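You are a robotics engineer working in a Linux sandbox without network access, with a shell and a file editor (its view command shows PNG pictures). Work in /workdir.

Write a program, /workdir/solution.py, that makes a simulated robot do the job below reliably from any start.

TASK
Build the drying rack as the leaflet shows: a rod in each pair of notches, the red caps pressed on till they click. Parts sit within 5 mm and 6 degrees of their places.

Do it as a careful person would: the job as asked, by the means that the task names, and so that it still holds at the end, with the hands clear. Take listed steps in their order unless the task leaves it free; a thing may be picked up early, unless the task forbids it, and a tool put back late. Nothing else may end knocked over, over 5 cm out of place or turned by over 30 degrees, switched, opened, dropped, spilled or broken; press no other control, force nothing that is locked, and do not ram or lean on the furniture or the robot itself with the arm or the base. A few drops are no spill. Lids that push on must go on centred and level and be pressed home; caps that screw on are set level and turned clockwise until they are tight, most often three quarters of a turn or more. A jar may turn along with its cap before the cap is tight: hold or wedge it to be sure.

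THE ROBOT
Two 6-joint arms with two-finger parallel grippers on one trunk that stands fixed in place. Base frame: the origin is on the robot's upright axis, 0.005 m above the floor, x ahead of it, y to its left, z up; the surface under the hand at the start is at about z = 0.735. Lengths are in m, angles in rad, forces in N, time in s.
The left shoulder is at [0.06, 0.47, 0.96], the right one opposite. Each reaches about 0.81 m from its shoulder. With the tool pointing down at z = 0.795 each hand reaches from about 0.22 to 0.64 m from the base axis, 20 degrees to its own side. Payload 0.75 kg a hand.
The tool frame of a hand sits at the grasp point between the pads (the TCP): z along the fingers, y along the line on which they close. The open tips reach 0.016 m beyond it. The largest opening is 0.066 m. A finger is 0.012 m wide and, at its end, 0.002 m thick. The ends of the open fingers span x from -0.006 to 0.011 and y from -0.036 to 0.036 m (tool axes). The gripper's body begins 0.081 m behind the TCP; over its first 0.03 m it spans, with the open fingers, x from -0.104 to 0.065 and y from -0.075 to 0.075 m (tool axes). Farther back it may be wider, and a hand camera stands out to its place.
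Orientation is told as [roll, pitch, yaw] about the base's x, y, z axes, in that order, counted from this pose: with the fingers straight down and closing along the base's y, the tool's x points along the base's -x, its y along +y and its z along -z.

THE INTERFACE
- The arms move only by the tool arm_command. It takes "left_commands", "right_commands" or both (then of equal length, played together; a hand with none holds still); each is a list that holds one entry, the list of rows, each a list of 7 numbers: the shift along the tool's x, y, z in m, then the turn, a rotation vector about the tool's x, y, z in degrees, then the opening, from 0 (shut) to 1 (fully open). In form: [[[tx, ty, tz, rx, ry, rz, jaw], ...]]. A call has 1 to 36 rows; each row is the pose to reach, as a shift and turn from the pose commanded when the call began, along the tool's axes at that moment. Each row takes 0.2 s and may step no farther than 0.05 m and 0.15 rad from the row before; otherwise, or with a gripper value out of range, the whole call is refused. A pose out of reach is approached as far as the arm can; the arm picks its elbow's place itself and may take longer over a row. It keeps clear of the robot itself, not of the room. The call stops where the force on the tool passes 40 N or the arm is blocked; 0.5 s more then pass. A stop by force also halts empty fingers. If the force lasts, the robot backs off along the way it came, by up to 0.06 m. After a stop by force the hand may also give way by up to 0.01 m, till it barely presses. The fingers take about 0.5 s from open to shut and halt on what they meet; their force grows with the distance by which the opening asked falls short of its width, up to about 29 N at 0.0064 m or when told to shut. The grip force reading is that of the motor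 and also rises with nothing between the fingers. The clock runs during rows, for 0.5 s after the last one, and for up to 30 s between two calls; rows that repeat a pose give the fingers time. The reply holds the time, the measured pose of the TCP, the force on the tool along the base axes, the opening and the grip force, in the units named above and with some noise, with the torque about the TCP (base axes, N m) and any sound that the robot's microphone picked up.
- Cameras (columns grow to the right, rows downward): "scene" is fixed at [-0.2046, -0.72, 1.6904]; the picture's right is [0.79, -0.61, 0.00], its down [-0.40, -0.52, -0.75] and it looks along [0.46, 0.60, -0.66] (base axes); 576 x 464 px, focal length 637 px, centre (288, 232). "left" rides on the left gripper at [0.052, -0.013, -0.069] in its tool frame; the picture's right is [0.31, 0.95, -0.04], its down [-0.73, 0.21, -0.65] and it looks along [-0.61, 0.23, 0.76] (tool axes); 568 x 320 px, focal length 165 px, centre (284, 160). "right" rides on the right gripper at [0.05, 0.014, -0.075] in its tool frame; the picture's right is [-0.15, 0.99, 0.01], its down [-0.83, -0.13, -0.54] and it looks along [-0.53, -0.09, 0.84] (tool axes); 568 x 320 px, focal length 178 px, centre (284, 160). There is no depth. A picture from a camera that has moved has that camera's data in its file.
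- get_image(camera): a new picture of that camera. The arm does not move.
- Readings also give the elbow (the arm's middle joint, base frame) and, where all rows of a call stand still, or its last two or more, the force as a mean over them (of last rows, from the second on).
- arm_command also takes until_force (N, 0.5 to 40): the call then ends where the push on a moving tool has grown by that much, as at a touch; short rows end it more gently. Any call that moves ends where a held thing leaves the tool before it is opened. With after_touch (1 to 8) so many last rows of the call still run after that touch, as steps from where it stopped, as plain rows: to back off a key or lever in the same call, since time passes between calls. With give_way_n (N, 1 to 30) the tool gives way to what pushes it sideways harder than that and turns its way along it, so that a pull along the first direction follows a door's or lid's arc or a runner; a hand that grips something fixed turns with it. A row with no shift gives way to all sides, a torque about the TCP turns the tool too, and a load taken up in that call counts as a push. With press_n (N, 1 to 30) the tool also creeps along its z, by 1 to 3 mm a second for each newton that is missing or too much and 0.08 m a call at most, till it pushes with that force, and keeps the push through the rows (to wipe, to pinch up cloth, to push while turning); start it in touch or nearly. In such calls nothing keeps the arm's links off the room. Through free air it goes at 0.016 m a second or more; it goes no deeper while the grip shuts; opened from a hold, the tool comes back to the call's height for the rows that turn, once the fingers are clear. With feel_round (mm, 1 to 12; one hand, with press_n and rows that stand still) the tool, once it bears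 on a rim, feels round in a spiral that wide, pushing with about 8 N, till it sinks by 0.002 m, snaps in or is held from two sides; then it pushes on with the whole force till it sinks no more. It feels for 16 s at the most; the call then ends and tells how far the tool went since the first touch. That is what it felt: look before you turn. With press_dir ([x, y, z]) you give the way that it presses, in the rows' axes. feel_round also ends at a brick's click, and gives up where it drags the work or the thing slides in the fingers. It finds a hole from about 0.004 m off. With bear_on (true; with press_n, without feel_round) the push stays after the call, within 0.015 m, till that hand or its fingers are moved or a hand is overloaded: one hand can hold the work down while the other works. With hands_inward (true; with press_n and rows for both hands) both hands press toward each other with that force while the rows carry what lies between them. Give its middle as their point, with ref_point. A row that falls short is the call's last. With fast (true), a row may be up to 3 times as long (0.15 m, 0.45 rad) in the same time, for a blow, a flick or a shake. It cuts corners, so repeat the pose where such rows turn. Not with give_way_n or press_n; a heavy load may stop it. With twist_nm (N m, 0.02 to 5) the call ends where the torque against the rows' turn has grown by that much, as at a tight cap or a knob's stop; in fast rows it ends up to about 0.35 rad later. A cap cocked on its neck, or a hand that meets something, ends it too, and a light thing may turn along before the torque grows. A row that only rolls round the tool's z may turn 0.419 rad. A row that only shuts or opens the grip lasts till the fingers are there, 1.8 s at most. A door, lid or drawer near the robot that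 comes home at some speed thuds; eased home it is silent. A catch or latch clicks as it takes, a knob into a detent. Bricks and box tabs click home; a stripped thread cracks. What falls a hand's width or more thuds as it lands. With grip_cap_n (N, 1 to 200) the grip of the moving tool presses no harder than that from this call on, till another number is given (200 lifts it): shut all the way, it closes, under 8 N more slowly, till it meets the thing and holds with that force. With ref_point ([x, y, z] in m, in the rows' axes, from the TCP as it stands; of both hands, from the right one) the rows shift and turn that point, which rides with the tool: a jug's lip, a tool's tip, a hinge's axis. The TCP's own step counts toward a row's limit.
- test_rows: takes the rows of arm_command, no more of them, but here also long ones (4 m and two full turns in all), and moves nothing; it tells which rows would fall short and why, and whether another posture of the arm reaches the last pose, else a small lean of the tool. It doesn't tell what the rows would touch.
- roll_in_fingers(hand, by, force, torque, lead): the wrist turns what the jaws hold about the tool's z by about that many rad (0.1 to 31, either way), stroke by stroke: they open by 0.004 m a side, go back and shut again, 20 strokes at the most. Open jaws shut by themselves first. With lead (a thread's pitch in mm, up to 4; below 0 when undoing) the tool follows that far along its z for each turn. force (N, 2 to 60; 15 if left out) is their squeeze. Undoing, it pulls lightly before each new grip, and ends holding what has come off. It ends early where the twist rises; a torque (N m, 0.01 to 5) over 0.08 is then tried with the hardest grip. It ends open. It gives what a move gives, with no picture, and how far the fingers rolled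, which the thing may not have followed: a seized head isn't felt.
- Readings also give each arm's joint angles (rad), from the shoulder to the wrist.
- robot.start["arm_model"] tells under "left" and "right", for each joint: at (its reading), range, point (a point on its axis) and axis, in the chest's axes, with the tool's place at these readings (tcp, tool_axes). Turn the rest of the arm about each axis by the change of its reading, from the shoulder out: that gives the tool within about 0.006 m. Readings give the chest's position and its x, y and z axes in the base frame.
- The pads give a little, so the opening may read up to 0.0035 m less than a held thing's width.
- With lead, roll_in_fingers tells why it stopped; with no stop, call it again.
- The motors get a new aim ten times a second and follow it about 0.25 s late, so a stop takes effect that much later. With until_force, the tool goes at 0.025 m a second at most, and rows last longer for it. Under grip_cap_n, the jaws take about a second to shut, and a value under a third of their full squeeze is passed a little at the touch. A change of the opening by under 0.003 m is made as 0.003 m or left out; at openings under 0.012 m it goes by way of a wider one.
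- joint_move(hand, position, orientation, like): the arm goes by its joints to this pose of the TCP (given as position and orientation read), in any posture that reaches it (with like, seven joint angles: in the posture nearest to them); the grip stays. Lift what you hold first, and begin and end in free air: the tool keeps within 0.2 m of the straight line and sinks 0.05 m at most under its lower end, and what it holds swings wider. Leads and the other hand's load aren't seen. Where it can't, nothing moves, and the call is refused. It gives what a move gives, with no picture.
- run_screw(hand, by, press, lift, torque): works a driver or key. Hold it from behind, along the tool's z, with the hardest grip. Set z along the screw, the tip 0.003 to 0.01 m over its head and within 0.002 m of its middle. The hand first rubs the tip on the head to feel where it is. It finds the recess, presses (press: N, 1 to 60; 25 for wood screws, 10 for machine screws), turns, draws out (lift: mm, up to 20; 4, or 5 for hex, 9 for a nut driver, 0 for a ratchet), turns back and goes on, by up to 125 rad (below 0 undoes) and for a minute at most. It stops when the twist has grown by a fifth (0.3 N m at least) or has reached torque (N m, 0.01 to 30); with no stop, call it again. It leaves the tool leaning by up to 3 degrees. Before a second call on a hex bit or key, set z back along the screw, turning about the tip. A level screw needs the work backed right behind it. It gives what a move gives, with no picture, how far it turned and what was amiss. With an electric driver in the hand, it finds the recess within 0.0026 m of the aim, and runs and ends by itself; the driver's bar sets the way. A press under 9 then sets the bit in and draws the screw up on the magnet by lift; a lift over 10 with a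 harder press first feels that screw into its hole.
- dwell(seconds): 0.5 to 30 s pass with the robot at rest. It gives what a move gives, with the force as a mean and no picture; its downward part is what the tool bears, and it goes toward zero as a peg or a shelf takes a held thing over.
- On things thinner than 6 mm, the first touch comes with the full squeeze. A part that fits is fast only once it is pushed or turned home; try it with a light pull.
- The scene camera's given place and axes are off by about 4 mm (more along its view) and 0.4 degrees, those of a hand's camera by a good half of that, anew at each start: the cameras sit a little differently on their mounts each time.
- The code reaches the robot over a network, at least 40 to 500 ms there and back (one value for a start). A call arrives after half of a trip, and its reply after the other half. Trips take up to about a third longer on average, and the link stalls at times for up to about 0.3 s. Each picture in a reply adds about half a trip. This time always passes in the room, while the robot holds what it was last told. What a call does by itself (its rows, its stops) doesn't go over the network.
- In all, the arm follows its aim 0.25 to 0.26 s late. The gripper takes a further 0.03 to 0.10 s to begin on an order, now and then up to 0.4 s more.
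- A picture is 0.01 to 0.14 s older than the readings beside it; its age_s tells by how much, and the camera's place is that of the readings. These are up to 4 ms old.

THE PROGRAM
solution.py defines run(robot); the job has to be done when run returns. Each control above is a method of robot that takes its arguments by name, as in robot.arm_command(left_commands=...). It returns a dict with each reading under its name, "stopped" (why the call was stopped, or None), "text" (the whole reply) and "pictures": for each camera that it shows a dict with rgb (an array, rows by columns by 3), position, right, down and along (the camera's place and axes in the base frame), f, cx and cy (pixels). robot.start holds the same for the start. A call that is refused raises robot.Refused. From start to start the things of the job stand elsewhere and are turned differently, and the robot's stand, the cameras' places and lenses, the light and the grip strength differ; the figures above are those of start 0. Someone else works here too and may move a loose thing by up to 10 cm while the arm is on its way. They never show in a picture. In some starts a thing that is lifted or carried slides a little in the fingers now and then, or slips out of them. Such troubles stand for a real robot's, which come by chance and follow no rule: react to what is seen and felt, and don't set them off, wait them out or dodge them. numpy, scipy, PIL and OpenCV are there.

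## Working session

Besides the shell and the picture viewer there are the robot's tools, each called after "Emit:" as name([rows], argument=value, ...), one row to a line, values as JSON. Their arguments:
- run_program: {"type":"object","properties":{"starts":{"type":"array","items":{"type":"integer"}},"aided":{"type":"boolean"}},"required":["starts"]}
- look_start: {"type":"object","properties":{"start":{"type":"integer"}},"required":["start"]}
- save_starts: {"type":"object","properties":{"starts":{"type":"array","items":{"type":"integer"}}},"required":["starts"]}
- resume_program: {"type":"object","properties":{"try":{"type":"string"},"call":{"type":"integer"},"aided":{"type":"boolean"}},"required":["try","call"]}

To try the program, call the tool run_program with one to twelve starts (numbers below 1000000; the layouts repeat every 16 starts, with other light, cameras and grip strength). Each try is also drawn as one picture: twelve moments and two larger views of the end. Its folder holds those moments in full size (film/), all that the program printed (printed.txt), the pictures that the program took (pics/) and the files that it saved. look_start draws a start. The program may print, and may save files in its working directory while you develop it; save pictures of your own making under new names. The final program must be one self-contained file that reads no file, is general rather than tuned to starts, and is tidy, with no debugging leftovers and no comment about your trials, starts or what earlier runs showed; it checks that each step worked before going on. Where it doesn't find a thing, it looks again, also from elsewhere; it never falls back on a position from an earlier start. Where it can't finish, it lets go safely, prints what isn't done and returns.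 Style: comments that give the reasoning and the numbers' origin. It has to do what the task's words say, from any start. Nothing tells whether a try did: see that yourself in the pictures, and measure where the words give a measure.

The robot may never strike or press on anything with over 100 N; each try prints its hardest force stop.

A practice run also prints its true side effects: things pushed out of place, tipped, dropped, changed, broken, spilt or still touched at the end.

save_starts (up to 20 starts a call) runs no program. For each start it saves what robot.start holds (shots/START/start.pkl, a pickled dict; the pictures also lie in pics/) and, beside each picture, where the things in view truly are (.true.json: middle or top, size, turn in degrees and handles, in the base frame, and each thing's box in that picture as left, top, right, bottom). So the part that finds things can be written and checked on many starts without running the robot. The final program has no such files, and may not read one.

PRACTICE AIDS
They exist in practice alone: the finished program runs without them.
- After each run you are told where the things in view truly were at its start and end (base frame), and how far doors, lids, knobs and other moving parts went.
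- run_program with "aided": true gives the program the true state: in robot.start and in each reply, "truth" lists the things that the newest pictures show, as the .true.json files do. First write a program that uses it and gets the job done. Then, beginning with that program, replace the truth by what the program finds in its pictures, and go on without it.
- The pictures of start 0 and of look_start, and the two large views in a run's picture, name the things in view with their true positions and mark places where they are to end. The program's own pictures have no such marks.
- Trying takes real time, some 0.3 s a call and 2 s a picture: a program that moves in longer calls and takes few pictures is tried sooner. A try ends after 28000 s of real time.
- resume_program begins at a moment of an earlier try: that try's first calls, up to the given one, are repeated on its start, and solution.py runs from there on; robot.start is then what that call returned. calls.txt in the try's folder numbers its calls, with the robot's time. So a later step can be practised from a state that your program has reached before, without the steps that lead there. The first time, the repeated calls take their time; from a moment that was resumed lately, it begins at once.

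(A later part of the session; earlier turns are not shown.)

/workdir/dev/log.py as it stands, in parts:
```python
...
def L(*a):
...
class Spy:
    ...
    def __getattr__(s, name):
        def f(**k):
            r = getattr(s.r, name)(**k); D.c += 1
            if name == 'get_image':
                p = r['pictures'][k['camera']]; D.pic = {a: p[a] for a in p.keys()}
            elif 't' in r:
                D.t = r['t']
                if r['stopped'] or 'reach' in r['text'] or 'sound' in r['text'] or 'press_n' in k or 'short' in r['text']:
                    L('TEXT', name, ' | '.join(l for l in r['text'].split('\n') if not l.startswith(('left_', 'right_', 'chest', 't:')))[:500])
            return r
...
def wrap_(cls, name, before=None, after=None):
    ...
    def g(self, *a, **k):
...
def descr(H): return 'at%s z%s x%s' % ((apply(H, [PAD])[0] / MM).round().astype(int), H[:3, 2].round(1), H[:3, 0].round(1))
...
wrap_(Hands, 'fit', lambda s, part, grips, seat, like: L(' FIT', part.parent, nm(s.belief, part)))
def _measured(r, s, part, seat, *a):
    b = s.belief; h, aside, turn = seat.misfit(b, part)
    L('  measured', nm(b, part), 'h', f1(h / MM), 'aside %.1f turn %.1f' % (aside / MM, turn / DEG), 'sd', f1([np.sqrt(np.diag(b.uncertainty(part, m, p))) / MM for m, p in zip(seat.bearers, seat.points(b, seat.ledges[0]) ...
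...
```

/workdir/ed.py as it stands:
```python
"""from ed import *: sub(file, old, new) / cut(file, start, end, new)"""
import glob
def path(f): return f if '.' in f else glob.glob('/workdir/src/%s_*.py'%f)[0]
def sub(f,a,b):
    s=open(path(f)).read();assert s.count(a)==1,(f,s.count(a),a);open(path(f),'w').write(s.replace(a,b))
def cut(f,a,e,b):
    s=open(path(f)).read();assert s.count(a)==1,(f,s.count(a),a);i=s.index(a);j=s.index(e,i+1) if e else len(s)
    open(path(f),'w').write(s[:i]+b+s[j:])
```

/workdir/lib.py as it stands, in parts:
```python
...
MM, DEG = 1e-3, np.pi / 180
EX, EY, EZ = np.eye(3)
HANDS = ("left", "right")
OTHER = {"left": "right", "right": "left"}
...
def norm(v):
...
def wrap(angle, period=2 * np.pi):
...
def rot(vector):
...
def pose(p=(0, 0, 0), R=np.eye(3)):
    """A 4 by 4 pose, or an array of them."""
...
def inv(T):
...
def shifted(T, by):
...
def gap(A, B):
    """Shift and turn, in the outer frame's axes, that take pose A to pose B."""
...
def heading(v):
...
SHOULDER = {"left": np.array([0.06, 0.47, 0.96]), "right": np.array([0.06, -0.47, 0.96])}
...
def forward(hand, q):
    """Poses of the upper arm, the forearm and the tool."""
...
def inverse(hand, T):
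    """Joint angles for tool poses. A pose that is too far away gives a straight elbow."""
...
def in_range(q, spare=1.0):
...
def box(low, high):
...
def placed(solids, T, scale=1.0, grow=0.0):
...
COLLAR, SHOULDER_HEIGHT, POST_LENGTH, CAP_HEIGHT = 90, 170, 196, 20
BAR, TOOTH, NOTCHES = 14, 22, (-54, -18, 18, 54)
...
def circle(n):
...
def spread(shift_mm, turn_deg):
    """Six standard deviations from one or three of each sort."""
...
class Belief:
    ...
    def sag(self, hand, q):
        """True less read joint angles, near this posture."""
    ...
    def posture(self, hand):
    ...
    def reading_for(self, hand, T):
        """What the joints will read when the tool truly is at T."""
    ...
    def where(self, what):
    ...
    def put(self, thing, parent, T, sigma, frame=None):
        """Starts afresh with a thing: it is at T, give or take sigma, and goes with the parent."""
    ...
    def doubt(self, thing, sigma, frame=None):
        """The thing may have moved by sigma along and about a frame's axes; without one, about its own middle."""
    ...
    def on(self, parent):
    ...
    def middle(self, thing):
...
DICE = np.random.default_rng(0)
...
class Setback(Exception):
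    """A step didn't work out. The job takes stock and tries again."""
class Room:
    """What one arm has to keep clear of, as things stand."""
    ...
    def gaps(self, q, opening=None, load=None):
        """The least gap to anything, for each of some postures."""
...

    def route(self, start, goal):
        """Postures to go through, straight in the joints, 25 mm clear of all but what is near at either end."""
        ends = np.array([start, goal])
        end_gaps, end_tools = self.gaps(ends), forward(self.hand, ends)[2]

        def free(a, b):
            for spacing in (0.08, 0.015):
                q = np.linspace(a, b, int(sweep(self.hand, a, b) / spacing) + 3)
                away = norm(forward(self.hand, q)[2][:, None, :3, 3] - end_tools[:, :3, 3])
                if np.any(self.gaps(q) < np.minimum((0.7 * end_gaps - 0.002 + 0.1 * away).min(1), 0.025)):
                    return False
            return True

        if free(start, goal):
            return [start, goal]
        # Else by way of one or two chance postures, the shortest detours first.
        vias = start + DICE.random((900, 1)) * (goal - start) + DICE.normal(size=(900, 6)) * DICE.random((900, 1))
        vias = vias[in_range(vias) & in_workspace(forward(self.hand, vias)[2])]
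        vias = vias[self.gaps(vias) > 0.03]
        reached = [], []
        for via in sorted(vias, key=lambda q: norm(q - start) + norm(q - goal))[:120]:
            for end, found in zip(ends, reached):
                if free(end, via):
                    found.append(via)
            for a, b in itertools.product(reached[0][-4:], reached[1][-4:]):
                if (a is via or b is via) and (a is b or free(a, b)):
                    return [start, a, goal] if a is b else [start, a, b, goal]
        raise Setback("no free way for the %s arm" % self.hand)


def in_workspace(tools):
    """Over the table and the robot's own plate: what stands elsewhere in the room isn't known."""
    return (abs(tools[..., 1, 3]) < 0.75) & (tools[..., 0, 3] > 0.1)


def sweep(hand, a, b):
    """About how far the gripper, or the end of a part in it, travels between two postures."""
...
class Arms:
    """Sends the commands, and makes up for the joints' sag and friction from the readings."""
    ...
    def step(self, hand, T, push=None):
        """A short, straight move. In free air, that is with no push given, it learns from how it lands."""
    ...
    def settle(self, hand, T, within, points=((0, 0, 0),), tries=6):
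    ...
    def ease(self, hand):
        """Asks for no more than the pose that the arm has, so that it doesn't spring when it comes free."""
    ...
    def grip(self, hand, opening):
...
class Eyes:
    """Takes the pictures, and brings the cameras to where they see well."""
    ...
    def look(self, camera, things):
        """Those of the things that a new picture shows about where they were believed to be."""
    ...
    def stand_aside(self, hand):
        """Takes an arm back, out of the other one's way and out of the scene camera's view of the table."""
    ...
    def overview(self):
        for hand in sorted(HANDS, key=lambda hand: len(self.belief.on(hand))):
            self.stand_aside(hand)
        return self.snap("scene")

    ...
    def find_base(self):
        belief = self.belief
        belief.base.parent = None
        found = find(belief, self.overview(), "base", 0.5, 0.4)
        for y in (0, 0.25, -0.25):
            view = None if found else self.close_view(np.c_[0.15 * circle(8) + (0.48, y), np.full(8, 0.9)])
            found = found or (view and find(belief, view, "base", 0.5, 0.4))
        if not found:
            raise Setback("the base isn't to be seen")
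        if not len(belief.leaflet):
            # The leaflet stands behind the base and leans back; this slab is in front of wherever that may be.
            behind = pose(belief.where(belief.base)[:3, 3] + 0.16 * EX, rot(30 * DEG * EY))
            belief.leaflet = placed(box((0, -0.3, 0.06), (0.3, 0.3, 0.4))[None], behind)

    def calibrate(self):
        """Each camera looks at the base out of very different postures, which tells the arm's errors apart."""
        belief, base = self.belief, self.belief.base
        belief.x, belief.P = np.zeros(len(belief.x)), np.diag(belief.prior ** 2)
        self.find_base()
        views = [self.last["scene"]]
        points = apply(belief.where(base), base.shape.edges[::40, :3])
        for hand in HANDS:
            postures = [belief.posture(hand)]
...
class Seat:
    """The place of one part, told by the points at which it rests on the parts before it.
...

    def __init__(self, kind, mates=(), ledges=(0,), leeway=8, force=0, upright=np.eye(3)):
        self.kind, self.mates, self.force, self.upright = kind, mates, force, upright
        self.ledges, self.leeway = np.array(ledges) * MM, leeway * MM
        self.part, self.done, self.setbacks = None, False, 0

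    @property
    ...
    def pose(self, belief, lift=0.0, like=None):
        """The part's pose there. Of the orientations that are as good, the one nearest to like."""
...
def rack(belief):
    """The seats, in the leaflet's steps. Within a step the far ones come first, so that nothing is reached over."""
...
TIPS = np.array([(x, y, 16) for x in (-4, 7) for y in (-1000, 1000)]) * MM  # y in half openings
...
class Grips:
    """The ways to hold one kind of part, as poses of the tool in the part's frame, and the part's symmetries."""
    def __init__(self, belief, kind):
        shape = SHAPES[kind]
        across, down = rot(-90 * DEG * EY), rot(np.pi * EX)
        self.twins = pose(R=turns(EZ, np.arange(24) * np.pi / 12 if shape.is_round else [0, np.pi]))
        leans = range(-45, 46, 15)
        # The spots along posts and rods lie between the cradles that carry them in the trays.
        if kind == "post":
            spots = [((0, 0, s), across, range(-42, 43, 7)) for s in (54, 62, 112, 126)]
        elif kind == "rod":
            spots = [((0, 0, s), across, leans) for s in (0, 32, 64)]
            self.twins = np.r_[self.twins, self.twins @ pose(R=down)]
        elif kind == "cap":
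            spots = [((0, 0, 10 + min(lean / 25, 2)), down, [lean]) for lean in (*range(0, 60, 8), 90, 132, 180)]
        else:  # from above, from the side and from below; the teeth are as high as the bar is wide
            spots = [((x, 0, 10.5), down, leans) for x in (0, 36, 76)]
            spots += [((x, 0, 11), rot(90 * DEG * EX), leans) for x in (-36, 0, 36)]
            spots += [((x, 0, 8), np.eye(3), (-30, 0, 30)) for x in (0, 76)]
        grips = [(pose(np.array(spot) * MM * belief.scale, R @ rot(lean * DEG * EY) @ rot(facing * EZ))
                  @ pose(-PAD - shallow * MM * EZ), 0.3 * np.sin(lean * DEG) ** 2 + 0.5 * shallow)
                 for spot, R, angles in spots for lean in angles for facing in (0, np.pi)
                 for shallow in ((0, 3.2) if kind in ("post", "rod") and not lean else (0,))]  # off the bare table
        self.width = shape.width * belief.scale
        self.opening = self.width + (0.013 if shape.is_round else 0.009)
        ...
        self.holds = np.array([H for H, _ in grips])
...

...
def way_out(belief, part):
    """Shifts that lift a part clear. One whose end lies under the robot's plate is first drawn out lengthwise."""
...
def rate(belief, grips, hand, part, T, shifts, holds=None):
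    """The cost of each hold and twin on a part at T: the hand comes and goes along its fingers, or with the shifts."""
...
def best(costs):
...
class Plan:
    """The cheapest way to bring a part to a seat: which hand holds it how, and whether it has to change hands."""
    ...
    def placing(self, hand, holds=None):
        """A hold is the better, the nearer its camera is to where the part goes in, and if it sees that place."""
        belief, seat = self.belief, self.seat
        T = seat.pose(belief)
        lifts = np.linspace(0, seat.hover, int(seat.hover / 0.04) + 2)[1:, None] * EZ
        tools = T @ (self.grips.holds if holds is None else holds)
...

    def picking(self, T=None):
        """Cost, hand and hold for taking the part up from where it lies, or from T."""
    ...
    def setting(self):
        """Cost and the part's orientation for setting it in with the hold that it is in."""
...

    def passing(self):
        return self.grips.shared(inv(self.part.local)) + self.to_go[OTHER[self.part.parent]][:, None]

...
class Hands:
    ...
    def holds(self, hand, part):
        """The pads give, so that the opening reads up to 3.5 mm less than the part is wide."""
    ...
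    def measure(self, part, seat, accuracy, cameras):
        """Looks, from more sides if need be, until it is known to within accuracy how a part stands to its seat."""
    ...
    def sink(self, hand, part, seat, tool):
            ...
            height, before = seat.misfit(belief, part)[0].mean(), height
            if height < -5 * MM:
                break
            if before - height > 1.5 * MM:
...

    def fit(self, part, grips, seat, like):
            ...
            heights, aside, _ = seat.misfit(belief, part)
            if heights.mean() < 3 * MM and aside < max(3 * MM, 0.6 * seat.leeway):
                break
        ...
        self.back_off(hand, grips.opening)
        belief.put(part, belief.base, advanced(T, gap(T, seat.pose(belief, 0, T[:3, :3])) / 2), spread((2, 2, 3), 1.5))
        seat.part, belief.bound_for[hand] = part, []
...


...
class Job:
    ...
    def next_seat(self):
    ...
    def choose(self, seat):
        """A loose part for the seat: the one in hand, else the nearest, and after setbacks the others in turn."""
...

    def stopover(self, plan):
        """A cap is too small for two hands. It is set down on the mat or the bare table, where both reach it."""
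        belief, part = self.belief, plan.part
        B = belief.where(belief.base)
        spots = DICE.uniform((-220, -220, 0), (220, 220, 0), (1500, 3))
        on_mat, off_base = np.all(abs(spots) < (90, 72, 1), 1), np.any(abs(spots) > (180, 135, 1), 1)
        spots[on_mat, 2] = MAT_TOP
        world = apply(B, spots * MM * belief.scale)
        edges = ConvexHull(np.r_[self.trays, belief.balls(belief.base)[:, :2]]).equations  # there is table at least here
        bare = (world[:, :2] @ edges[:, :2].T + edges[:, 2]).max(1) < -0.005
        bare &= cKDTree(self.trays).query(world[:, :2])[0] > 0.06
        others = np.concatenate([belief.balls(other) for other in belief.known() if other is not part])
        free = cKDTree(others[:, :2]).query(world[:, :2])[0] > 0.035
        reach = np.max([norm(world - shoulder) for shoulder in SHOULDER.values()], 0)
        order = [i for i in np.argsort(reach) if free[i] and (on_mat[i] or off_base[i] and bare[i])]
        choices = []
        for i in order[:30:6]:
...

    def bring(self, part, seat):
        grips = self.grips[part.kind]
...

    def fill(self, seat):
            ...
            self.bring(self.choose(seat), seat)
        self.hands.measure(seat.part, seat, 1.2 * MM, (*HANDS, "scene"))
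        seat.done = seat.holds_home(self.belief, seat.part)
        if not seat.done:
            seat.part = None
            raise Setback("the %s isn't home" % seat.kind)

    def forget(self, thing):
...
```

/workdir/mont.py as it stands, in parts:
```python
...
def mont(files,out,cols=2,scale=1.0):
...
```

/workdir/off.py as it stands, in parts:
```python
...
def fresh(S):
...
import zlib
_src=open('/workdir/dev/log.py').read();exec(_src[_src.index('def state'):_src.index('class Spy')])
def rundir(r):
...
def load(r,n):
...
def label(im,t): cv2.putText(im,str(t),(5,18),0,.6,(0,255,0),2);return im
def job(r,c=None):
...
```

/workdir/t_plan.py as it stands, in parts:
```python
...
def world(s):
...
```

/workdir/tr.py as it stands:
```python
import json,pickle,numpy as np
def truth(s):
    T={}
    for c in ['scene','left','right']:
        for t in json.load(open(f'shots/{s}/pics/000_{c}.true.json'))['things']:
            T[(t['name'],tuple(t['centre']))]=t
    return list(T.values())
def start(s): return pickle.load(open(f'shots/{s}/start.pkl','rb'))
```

View /workdir/runs/012_start32/film.png

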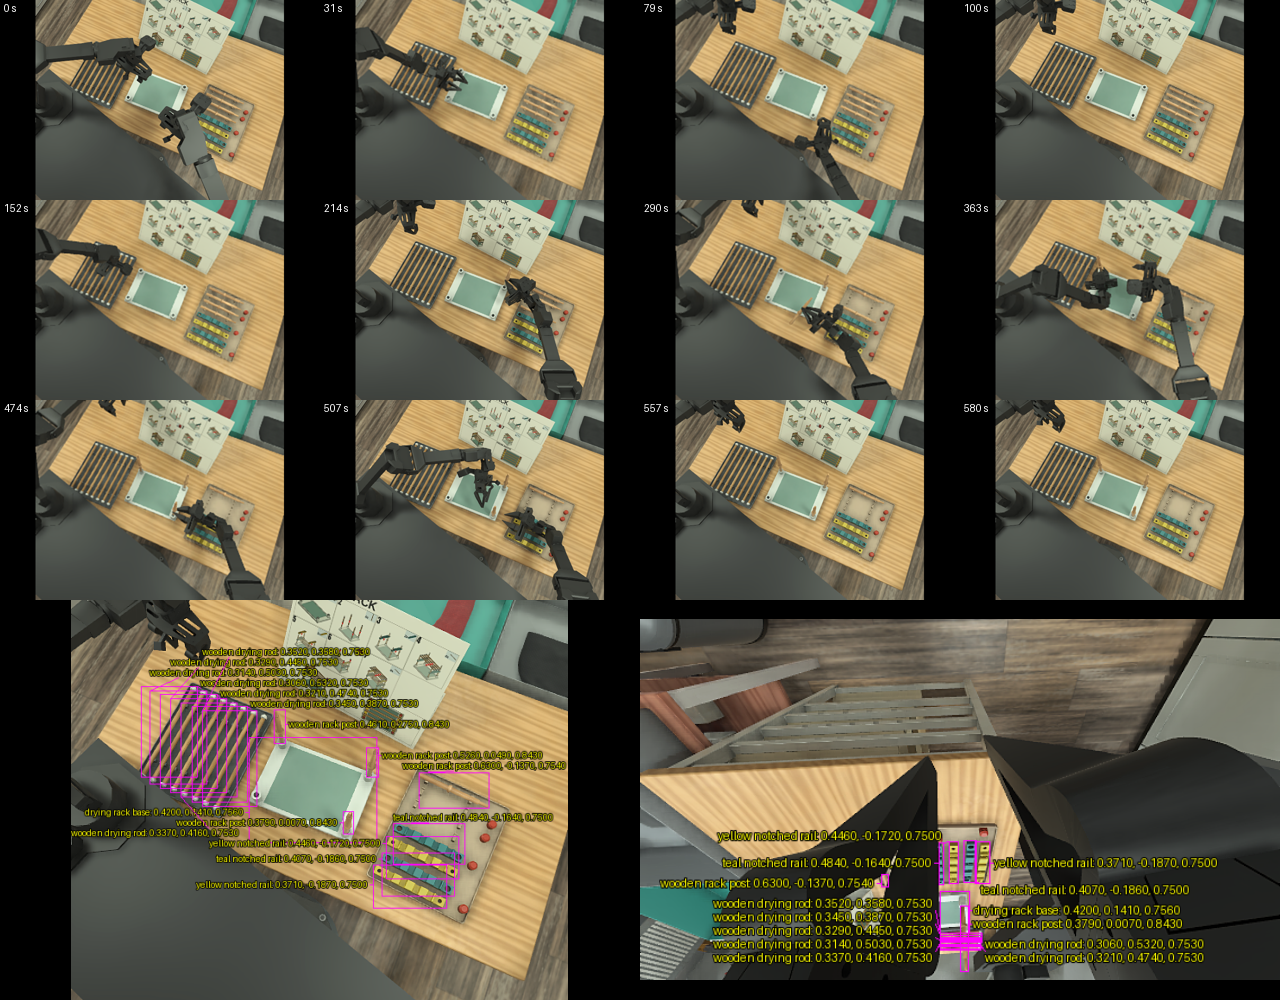

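```bash
cd /workdir && cat > t1.py <<'EOF'
from off import *
ims=[]
for s in range(16):
    b,V=fresh(start(s));T=truth(s);tb=[t for t in T if 'base' in t['name']][0];v=V['scene'];z=tb['foot_top_z'][0];c=np.array(tb['centre'])
    k=.002;grid=np.array([[0,-k,c[0]+.5],[-k,0,c[1]+.45],[0,0,z],[0,0,1]])
    lens=np.array([[v.f,0,v.centre[0]],[0,v.f,v.centre[1]],[0,0,1]]);H=lens@(inv(v.given)@grid)[:3]
    im=cv2.warpPerspective(v.rgb[:,:,::-1].copy(),H,(450,270),flags=cv2.INTER_LINEAR|cv2.WARP_INVERSE_MAP)
    for x in range(25,450,50):
        for y in range(0,270,50): cv2.circle(im,(x,y),2 if (x,y)!=(225,250) else 4,(0,0,255),-1)
    ims.append(label(im,'%d %.2f %.2f %d'%(s,c[0],c[1],tb['yaw'])))
mont(ims,'tmp/a.png',4)
EOF
OMP_NUM_THREADS=1 python t1.py
```

```text
(no output)
```

View /workdir/tmp/a.png

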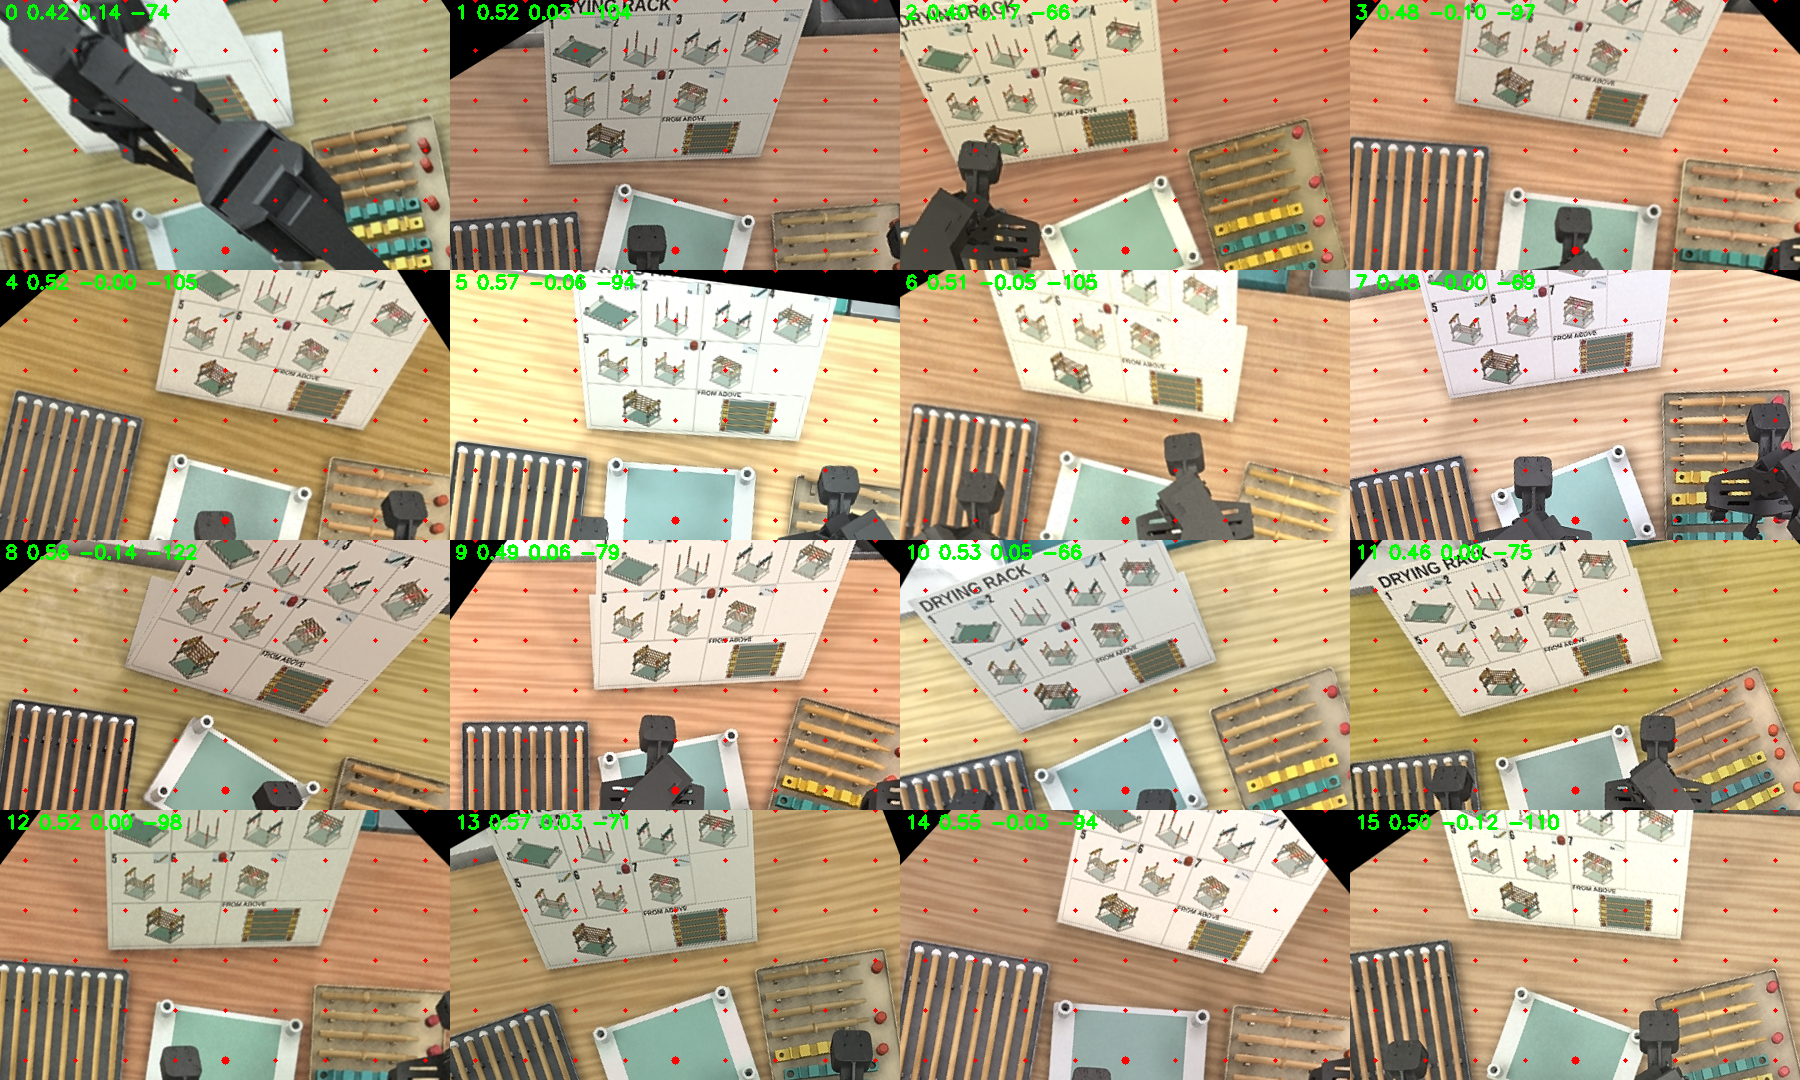

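```bash
cd /workdir && cat > t1.py <<'EOF'
from off import *
class A:
    def travel(s,h,T):
        goal=b.reading_for(h,T);g=goal+b.sag(h,goal);R=Room(b,h);print(b.posture(h),g,R.gaps(np.linspace(b.posture(h),g,30))*1000)
        print(R.route(b.posture(h),g))
for r,c in (('12:12',134),('12:3',198)):
    j,b=job(r,c);e=Eyes.__new__(Eyes);e.belief=b;e.arms=A()
    try: e.stand_aside('left')
    except Setback as x: print(x)
EOF
OMP_NUM_THREADS=1 python t1.py; grep -B12 -A2 "SETBACK" runs/012_start3/log.txt | grep -A3 -B5 " 308 " | cut -c1-200 | tail -12
```

```text
[-0.9   0.94  1.29  1.49  1.02 -2.12] [ 0.5   0.5   1.1   0.    1.54 -2.12] [37.72  7.94 19.28 17.33  4.78 12.21 22.62 40.   40.   40.   40.   40.   40.   40.   40.   40.   40.   40.   40.   40.   40.   40.   40.   40.   40.   40.   40.   40.   40.   40.  ]
no free way for the left arm
[-1.2   0.44  1.53  0.73  1.1  -1.48] [ 0.25  0.    1.7   0.    1.44 -1.48] [40.   26.57 13.76 14.35 26.55 24.49 40.   40.   40.   40.   40.   40.   40.   40.   40.   40.   40.   40.   40.   40.   40.   40.   40.   40.   40.   40.   40.   40.   40.   40.  ]
[array([-1.2 ,  0.44,  1.53,  0.73,  1.1 , -1.48]), array([-1.15,  0.43,  1.57,  0.66,  1.11, -1.46]), array([-0.86,  0.25,  1.67,  0.48,  1.3 , -1.51]), array([ 0.25,  0.  ,  1.7 ,  0.  ,  1.44, -1.48])]
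[ 303   632]   took o22.4 grip 33.3
[ 304   633]     step r z52.2 off [0.5 -0.5 -0.8 -0.2 0.1 -0.1]  F [0.1 0.3 -2.6] o22.4
[ 305   635]     step r z86.7 off [1.3 0.2 -0.2 -0.1 -0.1 -0.1]  F [-0.6 0.0 -1.9] o22.4
[ 306   641]    travel r pass_over [45.0 -0.9 104.9] q [0.6 0.6 1.0 1.1 1.2 2.2] off 1.7
[ 307   641]   see v103 scene  teal2 0.79/373(5.5,4.7)
[ 308   641]   see v104 right  teal2 0.71/270(0.8,0.3)
[ 308   641]  TAKE left teal2 at[-38   0  12] z[ 0. -1.  0.] x[1. 0. 0.] toolz [0.9 -0.1 -0.5]
[ 308   641] SETBACK in travel no free way for the left arm
[ 308   641] STOCK
[ 309   654]    travel r stand_aside [55.2 -47.2 98.7] q [-0.0 0.5 1.1 0.0 1.6 2.2] off 3.6
--
[ 472   899]     step l z139.8 off [-0.2 0.1 1.1 0.2 -0.1 -0.0] push 0.0 F [-1.5 2.4 0.1] o11.2
```

```bash
cd /workdir && cat > e1.py <<'EOF'
from ed import *
cut('f','''    def route(self''','''def in_workspace''','''    def route(self, start, goal):
        """Postures to go through, straight in the joints, 25 mm clear of all but what is near at either end."""
        hand, ends = self.hand, np.array([start, goal])
        end_gaps, end_tools = self.gaps(ends), forward(hand, ends)[2]

        def clear(q):
            away = norm(forward(hand, q)[2][:, None, :3, 3] - end_tools[:, :3, 3])
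            return self.gaps(q) > np.minimum((end_gaps - 0.3 * abs(end_gaps) - 0.002 + 0.1 * away).min(1), margin)

        def free(a, b):
            length = sweep(hand, a, b)
            return all(clear(np.linspace(a, b, int(length / spacing) + 3)).all() for spacing in (0.08, 0.012))

        # A tree of chance moves, mostly up and back along the fingers, grows from each end until the two meet.
        trees = [[start]], [[goal]]
        for turn, margin in enumerate(np.linspace(0.025, 0.01, 300)):
            tree, other = trees[turn % 2], trees[1 - turn % 2]
            near = min(other, key=lambda way: norm(way[-1] - tree[-1][-1]) * DICE.uniform(1, 1.5))
            if free(tree[-1][-1], near[-1]):
                way, short = (tree[-1] + near[::-1])[::-1 if turn % 2 else 1], [0]
                while short[-1] < len(way) - 1:
                    short.append(next(i for i in range(len(way) - 1, 0, -1)
                                      if i == short[-1] + 1 or free(way[short[-1]], way[i])))
                return [way[i] for i in short]
            way = tree[DICE.integers(len(tree))]
            T = forward(hand, way[-1])[2]
            size, up, back = DICE.random((3, 24, 1))
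            q = inverse(hand, shifted(T, 0.2 * size * (up * EZ - back * T[:3, 2] + 0.4 * DICE.normal(size=(24, 3)))))
            q += size * DICE.random((24, 1)) ** 2 * (near[-1] - q + 0.5 * DICE.normal(size=(24, 6)))
            q = q[in_range(q, 0.3) & in_workspace(forward(hand, q)[2]) & clear(q)]
            tree += itertools.islice((way + [via] for via in q[:4] if free(way[-1], via)), 1)
        raise Setback("no free way for the %s arm" % hand)


''')
cut('g','''            # The leaflet stands behind''','''    def calibrate''','''            # The leaflet stands behind the base, roughly square to it, and leans back; this slab is in front of it.
            B = belief.where(belief.base)
            facing = pose(B[:3, 3], rot(0.6 * wrap(heading(B[:3, 1]), np.pi) * EZ))
            slab = box((0, -0.22, 0.06), (0.1, 0.22, 0.4))
            belief.leaflet = placed(slab[None], facing @ pose(0.17 * EX, rot(35 * DEG * EY)))

''')
sub('g','''key=lambda hand: len(self.belief.on(hand))):''','''key=lambda hand: len(self.belief.on(hand)) + 1.5 * DICE.random()):''')
sub('i','''for lean in (*range(0, 60, 8), 90, 132, 180)]''','''for lean in range(0, 90, 8)]''')
cut('k','''    def stopover''','''    def bring''','''    def stopover(self, plan):
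        """A cap is too small for two hands. It is set down on a tooth of an upper rail, where both reach it."""
        belief, part = self.belief, plan.part
        choices = []
        for rail in (seat for seat in self.seats if part.kind == "cap" and seat.kind == "yellow rail"):
            for x in np.convolve(NOTCHES, (0.5, 0.5), "valid"):
                seat = Seat(part.kind, [(rail, (x, 0, TOOTH))])
                there = Plan(belief, plan.grips, part, seat)
                cost = there.setting()[0] if part.parent in HANDS else there.picking()[0]
                choices.append((cost + plan.picking(seat.pose(belief))[0], seat))
        cost, seat = min(choices, key=lambda choice: choice[0], default=(np.inf, None))
        if cost == np.inf:
            raise Setback("no way to bring the %s to its place" % part.kind)
        return seat

''')
sub('h','''ledges=(0,), leeway=8, force=0''','''ledges=(0,), leeway=3.5, force=2.5''')
sub('dev/log.py',"""or 'sound' in r['text']""","""or any(w in r['text'] for w in ('sound', 'click', 'thud', 'hear', 'microph'))""")
EOF
python e1.py; cat > t1.py <<'EOF'
from off import *
class A:
    def travel(s,h,T):
        goal=b.reading_for(h,T);g=goal+b.sag(h,goal);R=Room(b,h)
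        for i in range(5): t=time.time();w=R.route(b.posture(h),g);print(len(w),'%.2f'%sum(sweep(h,*p) for p in zip(w,w[1:])),'%.1fs'%(time.time()-t),end='; ')
        print()
for r,c in (('12:12',134),('12:3',198),('12:3',0)):
    if c: j,b=job(r,c)
    else: b,v=load(r,155)
    e=Eyes.__new__(Eyes);e.belief=b;e.arms=A()
    for h in HANDS:
        try: e.stand_aside(h)
        except Setback as x: print(x)
EOF
export OMP_NUM_THREADS=1; python t1.py; python t_plan.py 0 2 4 5 8 10 > tmp/r.txt & python t_plan.py 1 3 12 13 14 15; wait; cat tmp/r.txt
```

```text
4 0.94 0.1s; 3 1.13 0.2s; 4 0.96 0.3s; 3 0.92 0.1s; 3 0.98 0.3s; 
2 0.57 0.0s; 2 0.57 0.0s; 2 0.57 0.0s; 2 0.57 0.0s; 2 0.57 0.0s; 
3 0.87 0.3s; 3 0.83 0.1s; 4 0.73 0.2s; 3 0.70 0.1s; 3 0.75 0.1s; 
5 0.84 0.6s; 4 0.91 0.2s; 5 1.07 0.4s; 3 0.84 0.3s; 3 0.77 0.5s; 
4 1.46 0.5s; 3 1.38 0.5s; 3 1.40 0.3s; 4 1.60 0.6s; 3 1.36 0.4s; 
2 0.36 0.0s; 2 0.36 0.0s; 2 0.36 0.0s; 2 0.36 0.0s; 2 0.36 0.0s; 
1 [0.52 0.03] | rl(52v)3.4 r(109v)1.5 r(109v)1.9 r(52v)1.2 | rl(side0)3.8 r(top74)3.8 | l1.5 l1.5 l1.4 l1.3 | rl(side0)3.6 r(top0)1.4 | _l2.1 r1.7 _l1.7 r1.5 | l1.4 l1.4 l1.3 l1.2 35s
3 [ 0.48 -0.1 ] | r(57v)1.4 r(57v)1.2 r(57v)1.2 r(57v)1.3 | rl(side-38)3.8 r(top38)1.5 | l1.8 l1.5 l1.5 l1.3 | rl(side0)3.7 r(top0)1.3 | _l3.3 r1.5 r1.7 r1.4 | l1.7 l1.5 l1.4 l1.4 30s
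12 [0.52 0.  ] | rl(53v)3.4 r(53v)1.4 r(53v)1.6 r(61v)1.5 | rl(side0)4.0 r(top-75)2.3 | l1.7 l1.6 l1.1 l1.4 | rl(side35)3.7 r(top0)1.4 | linf r1.7 _l2.1 r1.5 | l1.4 l1.5 l1.3 l1.1 31s
13 [0.57 0.03] | r(109v)2.2 rl(52v)3.7 r(109v)2.0 r(109v)4.0 | r(top74)3.8 rl(side35)3.7 | l1.8 l1.7 l1.7 l1.5 | r(top35)2.0 rl(side35)3.7 | linf linf r1.6 _r1.9 | l1.7 l1.7 l1.6 l1.3 29s
14 [ 0.55 -0.03] | rl(56v)3.4 r(56v)1.3 r(56v)1.4 r(64v)1.2 | rl(side0)3.9 r(top79)2.8 | l1.8 l1.5 l1.4 l1.2 | rl(side0)3.6 r(top0)1.3 | linf r1.7 _r2.0 r1.4 | l1.8 l1.6 l1.4 l1.4 34s
15 [ 0.5  -0.12] | r(58v)1.5 r(58v)1.4 r(51v)1.4 r(58v)1.3 | rl(side0)4.0 r(top34)1.9 | lr3.4 l1.9 l1.6 l1.4 | rl(side0)3.7 r(top0)1.3 | linf r1.6 r2.0 r1.5 | l2.3 l1.8 l1.5 l1.4 28s
0 [0.42 0.14] | r(58v)1.5 rl(50v)3.7 r(58v)1.5 r(118v)2.8 | rl(top-71)5.7 rl(side-33)4.0 | l1.5 l1.3 l1.6 l1.5 | r(top-71)2.1 rl(side-33)3.7 | r2.8 _l1.6 r1.6 _l1.5 | l1.5 l1.6 l1.5 l1.5 40s
2 [0.4  0.17] | r(105v)1.7 rl(50v)3.8 r(50v)1.8 r(105v)4.0 | lr(side-33)4.7 rl(side0)4.0 | l1.5 l1.5 l1.5 l1.6 | r(top-33)1.9 rl(side33)3.7 | _l1.8 _l1.7 r1.6 _l1.6 | l1.5 l1.6 l1.3 l1.3 51s
4 [ 0.52 -0.  ] | rl(123v)3.6 r(60v)1.3 r(60v)1.6 r(60v)1.2 | rl(side35)3.9 r(top-35)2.1 | l1.7 l1.6 l1.3 l1.3 | rl(side0)3.7 r(top0)1.4 | _l2.7 r1.6 _l1.7 r1.5 | l1.5 l1.5 l1.2 l1.2 32s
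5 [ 0.57 -0.06] | rl(54v)3.6 r(62v)1.3 r(62v)1.2 r(62v)1.1 | rl(side0)3.7 r(top-76)2.6 | lr3.4 l1.8 l1.6 l1.6 | rl(side0)3.7 r(top0)1.4 | linf r1.7 _r1.9 r1.5 | lr3.4 l1.7 l1.5 l1.3 31s
8 [ 0.56 -0.14] | r(59v)1.7 r(59v)1.4 r(59v)1.5 r(59v)1.2 | rl(top-72)5.2 r(top34)1.8 | lr3.6 lr3.6 l2.1 l1.6 | rl(side-34)4.7 r(top0)1.3 | linf r1.6 _r2.0 r1.5 | lr3.5 lr3.6 l2.0 l1.7 33s
10 [0.53 0.05] | r(110v)1.9 rl(53v)3.7 r(110v)2.0 r(110v)2.4 | r(top75)3.3 rl(side0)3.7 | l1.7 l1.7 l1.6 l1.5 | r(top0)1.9 rl(side-35)3.6 | linf linf r1.6 r2.3 | l1.6 l1.7 l1.5 l1.5 32s
```

```bash
cd /workdir && cat > t_cap.py <<'EOF'
from t_plan import *
def row(c): return ' '.join('  . ' if x==np.inf else '%4.1f'%x for x in c)
for s in map(int,sys.argv[1:]):
    b=world(s);j=Job.__new__(Job);j.belief=b;j.steps=rack(b);j.seats=sum(j.steps,[]);g=Grips(b,'cap')
    while (seat:=j.next_seat()).kind!='cap':
        part=j.choose(seat);b.put(part,b.base,seat.pose(b),spread(0,0));seat.part=part;seat.done=True
    part=j.choose(seat);p=Plan(b,g,part,seat);ln=np.round(np.arccos(-g.holds[:,2,2])/DEG);U=np.unique(ln)
    by=lambda c:[c[ln==u].min() for u in U]
    print(s,'lean   ',row(U))
    for h in HANDS: print(' place',h[0],' ',row(by(p.placing(h))),'%.3f'%norm((seat.pose(b)[:3,3]-SHOULDER[h])[:2]))
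    for c in b.things[5:9]: print(' pick r  ',row(by(rate(b,g,'right',c,b.where(c),way_out(b,c)))))
    for rail in j.steps[3]:
        for x in (-36,36):
            st=Seat('cap',[(rail,(x,0,TOOTH))])
            for h in HANDS: print(' tooth',h[0],' ',row(by(rate(b,g,h,part,st.pose(b),[.04*EZ]))),'%.3f'%norm((st.pose(b)[:3,3]-SHOULDER[h])[:2]))
EOF
export OMP_NUM_THREADS=1; python t_cap.py 12 13 8
```

```text
12 lean     0.0  8.0 16.0 24.0 32.0 40.0 48.0 56.0 64.0 72.0 80.0 88.0
 place l     .    .    .    .   1.7  1.2  1.5   .    .    .    .    .  0.665
 place r     .    .    .    .    .    .    .    .    .    .    .    .  0.811
 pick r    0.4  0.4  0.4  0.4  0.4  0.4   .    .    .    .    .    . 
 pick r    0.4  0.4  0.4  0.4  0.4  0.4   .    .    .    .    .    . 
 pick r    0.4  0.4  0.4  0.4  0.4  0.4   .    .    .    .    .    . 
 pick r    0.6  0.4  0.4  0.5  0.5  0.4   .    .    .    .    .    . 
 tooth l     .   0.7  0.5  0.4  0.4  0.5  0.5  0.5  0.5  0.6  0.8   .  0.560
 tooth r     .    .    .    .    .    .    .    .   1.2  0.9   .    .  0.749
 tooth l     .    .    .   0.8  0.5  0.5  0.5  0.7  0.7  0.7  1.0   .  0.623
 tooth r     .    .    .    .    .    .    .    .    .    .    .    .  0.785
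 tooth l     .    .    .    .    .    .   1.2  0.9  0.8  0.8  0.9   .  0.715
 tooth r     .   0.6  0.5  0.5  0.4  0.4  0.4  0.4  0.5  0.6  0.7   .  0.543
 tooth l     .    .    .    .    .    .    .    .   1.3  1.4   .    .  0.766
 tooth r     .    .   1.1  0.6  0.5  0.5  0.5  0.7  0.7  0.7  1.0   .  0.593
13 lean     0.0  8.0 16.0 24.0 32.0 40.0 48.0 56.0 64.0 72.0 80.0 88.0
 place l     .    .    .    .    .    .    .    .    .    .    .    .  0.817
 place r     .    .    .    .    .    .    .    .    .    .    .    .  0.744
 pick r    0.4  0.4  0.4  0.5  0.5  0.4   .    .    .    .    .    . 
 pick r    0.4  0.4  0.4  0.5  0.5  0.4   .    .    .    .    .    . 
 pick r     .    .   0.6  0.5  0.5  0.5   .    .    .    .    .    . 
 pick r     .    .    .    .    .   0.8   .    .    .    .    .    . 
 tooth l     .   0.7  0.5  0.4  0.4  0.4  0.4  0.4  0.4  0.5  0.5  0.8 0.548
 tooth r     .    .    .    .    .    .    .   1.2  0.9  0.8  1.2   .  0.742
 tooth l     .    .   1.1  0.6  0.5  0.4  0.4  0.6  0.8  0.7  1.0   .  0.590
 tooth r     .    .    .    .    .    .    .    .    .    .    .    .  0.801
 tooth l     .    .    .    .    .    .    .    .    .   1.1   .    .  0.765
 tooth r     .    .    .    .   0.5  0.4  0.5  0.5  0.5  0.6  0.6  0.9 0.633
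 tooth l     .    .    .    .    .    .    .    .    .    .    .    .  0.795
 tooth r     .    .    .    .    .    .   0.7  0.8  0.7  0.8   .    .  0.701
8 lean     0.0  8.0 16.0 24.0 32.0 40.0 48.0 56.0 64.0 72.0 80.0 88.0
 place l     .    .    .    .    .    .    .    .    .    .    .    .  0.839
 place r     .    .    .    .    .    .    .    .    .    .    .    .  0.740
 pick r    0.6  0.5  0.5  0.5  0.5  0.5   .    .    .    .    .    . 
 pick r    0.4  0.4  0.5  0.5  0.5  0.5   .    .    .    .    .    . 
 pick r    0.4  0.4  0.5  0.5  0.5  0.5   .    .    .    .    .    . 
 pick r    0.4  0.4  0.5  0.5  0.5  0.5   .    .    .    .    .    . 
 tooth l     .    .    .    .    .    .    .   0.5  0.7  0.8  0.7  0.7 0.728
 tooth r     .    .    .    .    .    .   0.7  0.9  1.0  0.8  1.7   .  0.697
 tooth l     .    .    .    .    .    .    .    .    .    .    .    .  0.796
 tooth r     .    .    .    .    .    .   1.6  1.0  1.0  0.9   .    .  0.722
 tooth l     .    .    .    .    .    .    .    .    .    .    .    .  0.807
 tooth r    0.4  0.4  0.4  0.4  0.4  0.4  0.4  0.4  0.4  0.4  0.5  0.6 0.475
 tooth l     .    .    .    .    .    .    .    .    .    .    .    .  0.869
 tooth r    0.5  0.4  0.4  0.4  0.4  0.4  0.4  0.6  0.8  0.8  1.0   .  0.511
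```

```bash
cd /workdir && cat > e1.py <<'EOF'
from ed import *
sub('h','''        self.part, self.done, self.setbacks = None, False, 0
''','''        self.rest = 0.007 if kind == "cap" and ledges[0] else 0  # a cap is only started on its pin, and pressed later
        self.part, self.done, self.setbacks = None, False, 0
''')
sub('i','''        T = seat.pose(belief)
        lifts = np.linspace(0, seat.hover, int''','''        T = seat.pose(belief, seat.rest)
        lifts = np.linspace(0, seat.hover - seat.rest, int''')
sub('i','''    def passing(self):''','''    def pressing(self):
        """The hand and its pose on a cap that set the lowest edge of the shut fingertips on the top, steep if it can be."""
        belief, grips, choices = self.belief, self.grips, []
        R = grips.holds[:, :3, :3]
        edge = TIPS.mean(0) - 5.5 * MM * (6 * R[:, 2, :1]).clip(-1, 1) * EX
        touches = pose(CAP_HEIGHT * MM * belief.scale * EZ, R) @ pose(-edge)
        for hand in HANDS:
            costs = rate(belief, grips, hand, self.part, self.seat.pose(belief), [self.seat.hover * EZ], touches)
            costs += 2 * R[:, 2, :1] ** 2 + 0.3 * self.seat.setbacks * DICE.random(costs.shape)
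            i, j = best(costs)
            choices.append((costs[i, j], hand, grips.twins[j] @ touches[i]))
        cost, hand, touch = min(choices, key=lambda choice: choice[0])
        if cost == np.inf:
            raise Setback("no hand reaches the top of the cap")
        return hand, touch

    def passing(self):''')
sub('j','''            if height < -5 * MM:
''','''            if height < (seat.rest or -5 * MM):
''')
sub('j','''            if heights.mean() < 3 * MM and aside < max(3 * MM, 0.6 * seat.leeway):''','''            if heights.max() < seat.rest + 2.5 * MM and aside < 3 * MM:''')
sub('j','''gap(T, seat.pose(belief, 0, T[:3, :3])) / 2)''','''gap(T, seat.pose(belief, seat.rest, T[:3, :3])) / 2)''')
open(path('j'),'a').write('''
    def press(self, part, seat, hand, touch):
        """Presses a cap with the shut fingertips, harder and harder until it clicks. The pads would slip on it."""
        belief, arms = self.belief, self.arms

        def tool(height):
            return pose(np.r_[belief.middle(part)[:2], height]) @ touch

        def level():
            return belief.where(hand)[2, 3] - touch[2, 3]

        self.eyes.stand_aside(OTHER[hand])
        arms.travel(hand, tool(seat.pose(belief, seat.hover)[2, 3]))
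        self.eyes.look(hand, [belief.base, *seat.bearers, part])
        arms.grip(hand, 0)
        arms.settle(hand, tool(belief.where(part)[2, 3] + 0.006), 1.5 * MM, [TIPS.mean(0)])
        self.measure(part, seat, 1.5 * MM, [hand])
        arms.heard = ""
        for push in (0, 1, 2, 4, 8, 13, 18, 23, 27, 30, 32):  # the task tells of 5 to 25 N; the arm stops at 40
            arms.step(hand, tool(level() - 2.5 * MM), push)
            if "click" in arms.heard or level() < seat.pose(belief)[2, 3] - 0.005:
                break
        arms.ease(hand)
        arms.step(hand, tool(level() + 0.035), 0)
        arms.grip(hand, Arms.FULL_OPENING)
''')
sub('k','''        self.hands.measure(seat.part, seat, 1.2 * MM, (*HANDS, "scene"))
''','''        self.hands.measure(seat.part, seat, 1.2 * MM, (*HANDS, "scene"))
        if seat.rest:
            self.hands.press(seat.part, seat, *Plan(self.belief, self.grips["cap"], seat.part, seat).pressing())
            self.belief.doubt(seat.part, spread((1, 1, 5), 1))
            self.hands.measure(seat.part, seat, 0.7 * MM, HANDS)
''')
sub('dev/log.py',"def _measured","wrap_(Hands, 'press', lambda s, part, seat, hand, touch: L(' PRESS', hand, descr(touch)))\ndef _measured")
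EOF
python e1.py; python build.py dev MAXSET=5;export OMP_NUM_THREADS=1; python t_plan.py 5 8 10 > tmp/r.txt & python t_plan.py 12 13 15 | cut -d'|' -f6; wait; cut -d'|' -f6 tmp/r.txt
```

```text
 _l2.2 r1.4 _r1.7 r1.3 
 _r2.5 _l2.8 r1.5 _r1.6 
 _r1.8 r1.4 r1.6 r1.4 
 linf r1.5 r1.9 r1.3 
 _r2.1 r1.4 r2.1 r1.2 
 _r2.1 _l2.2 r1.4 r2.0 
```

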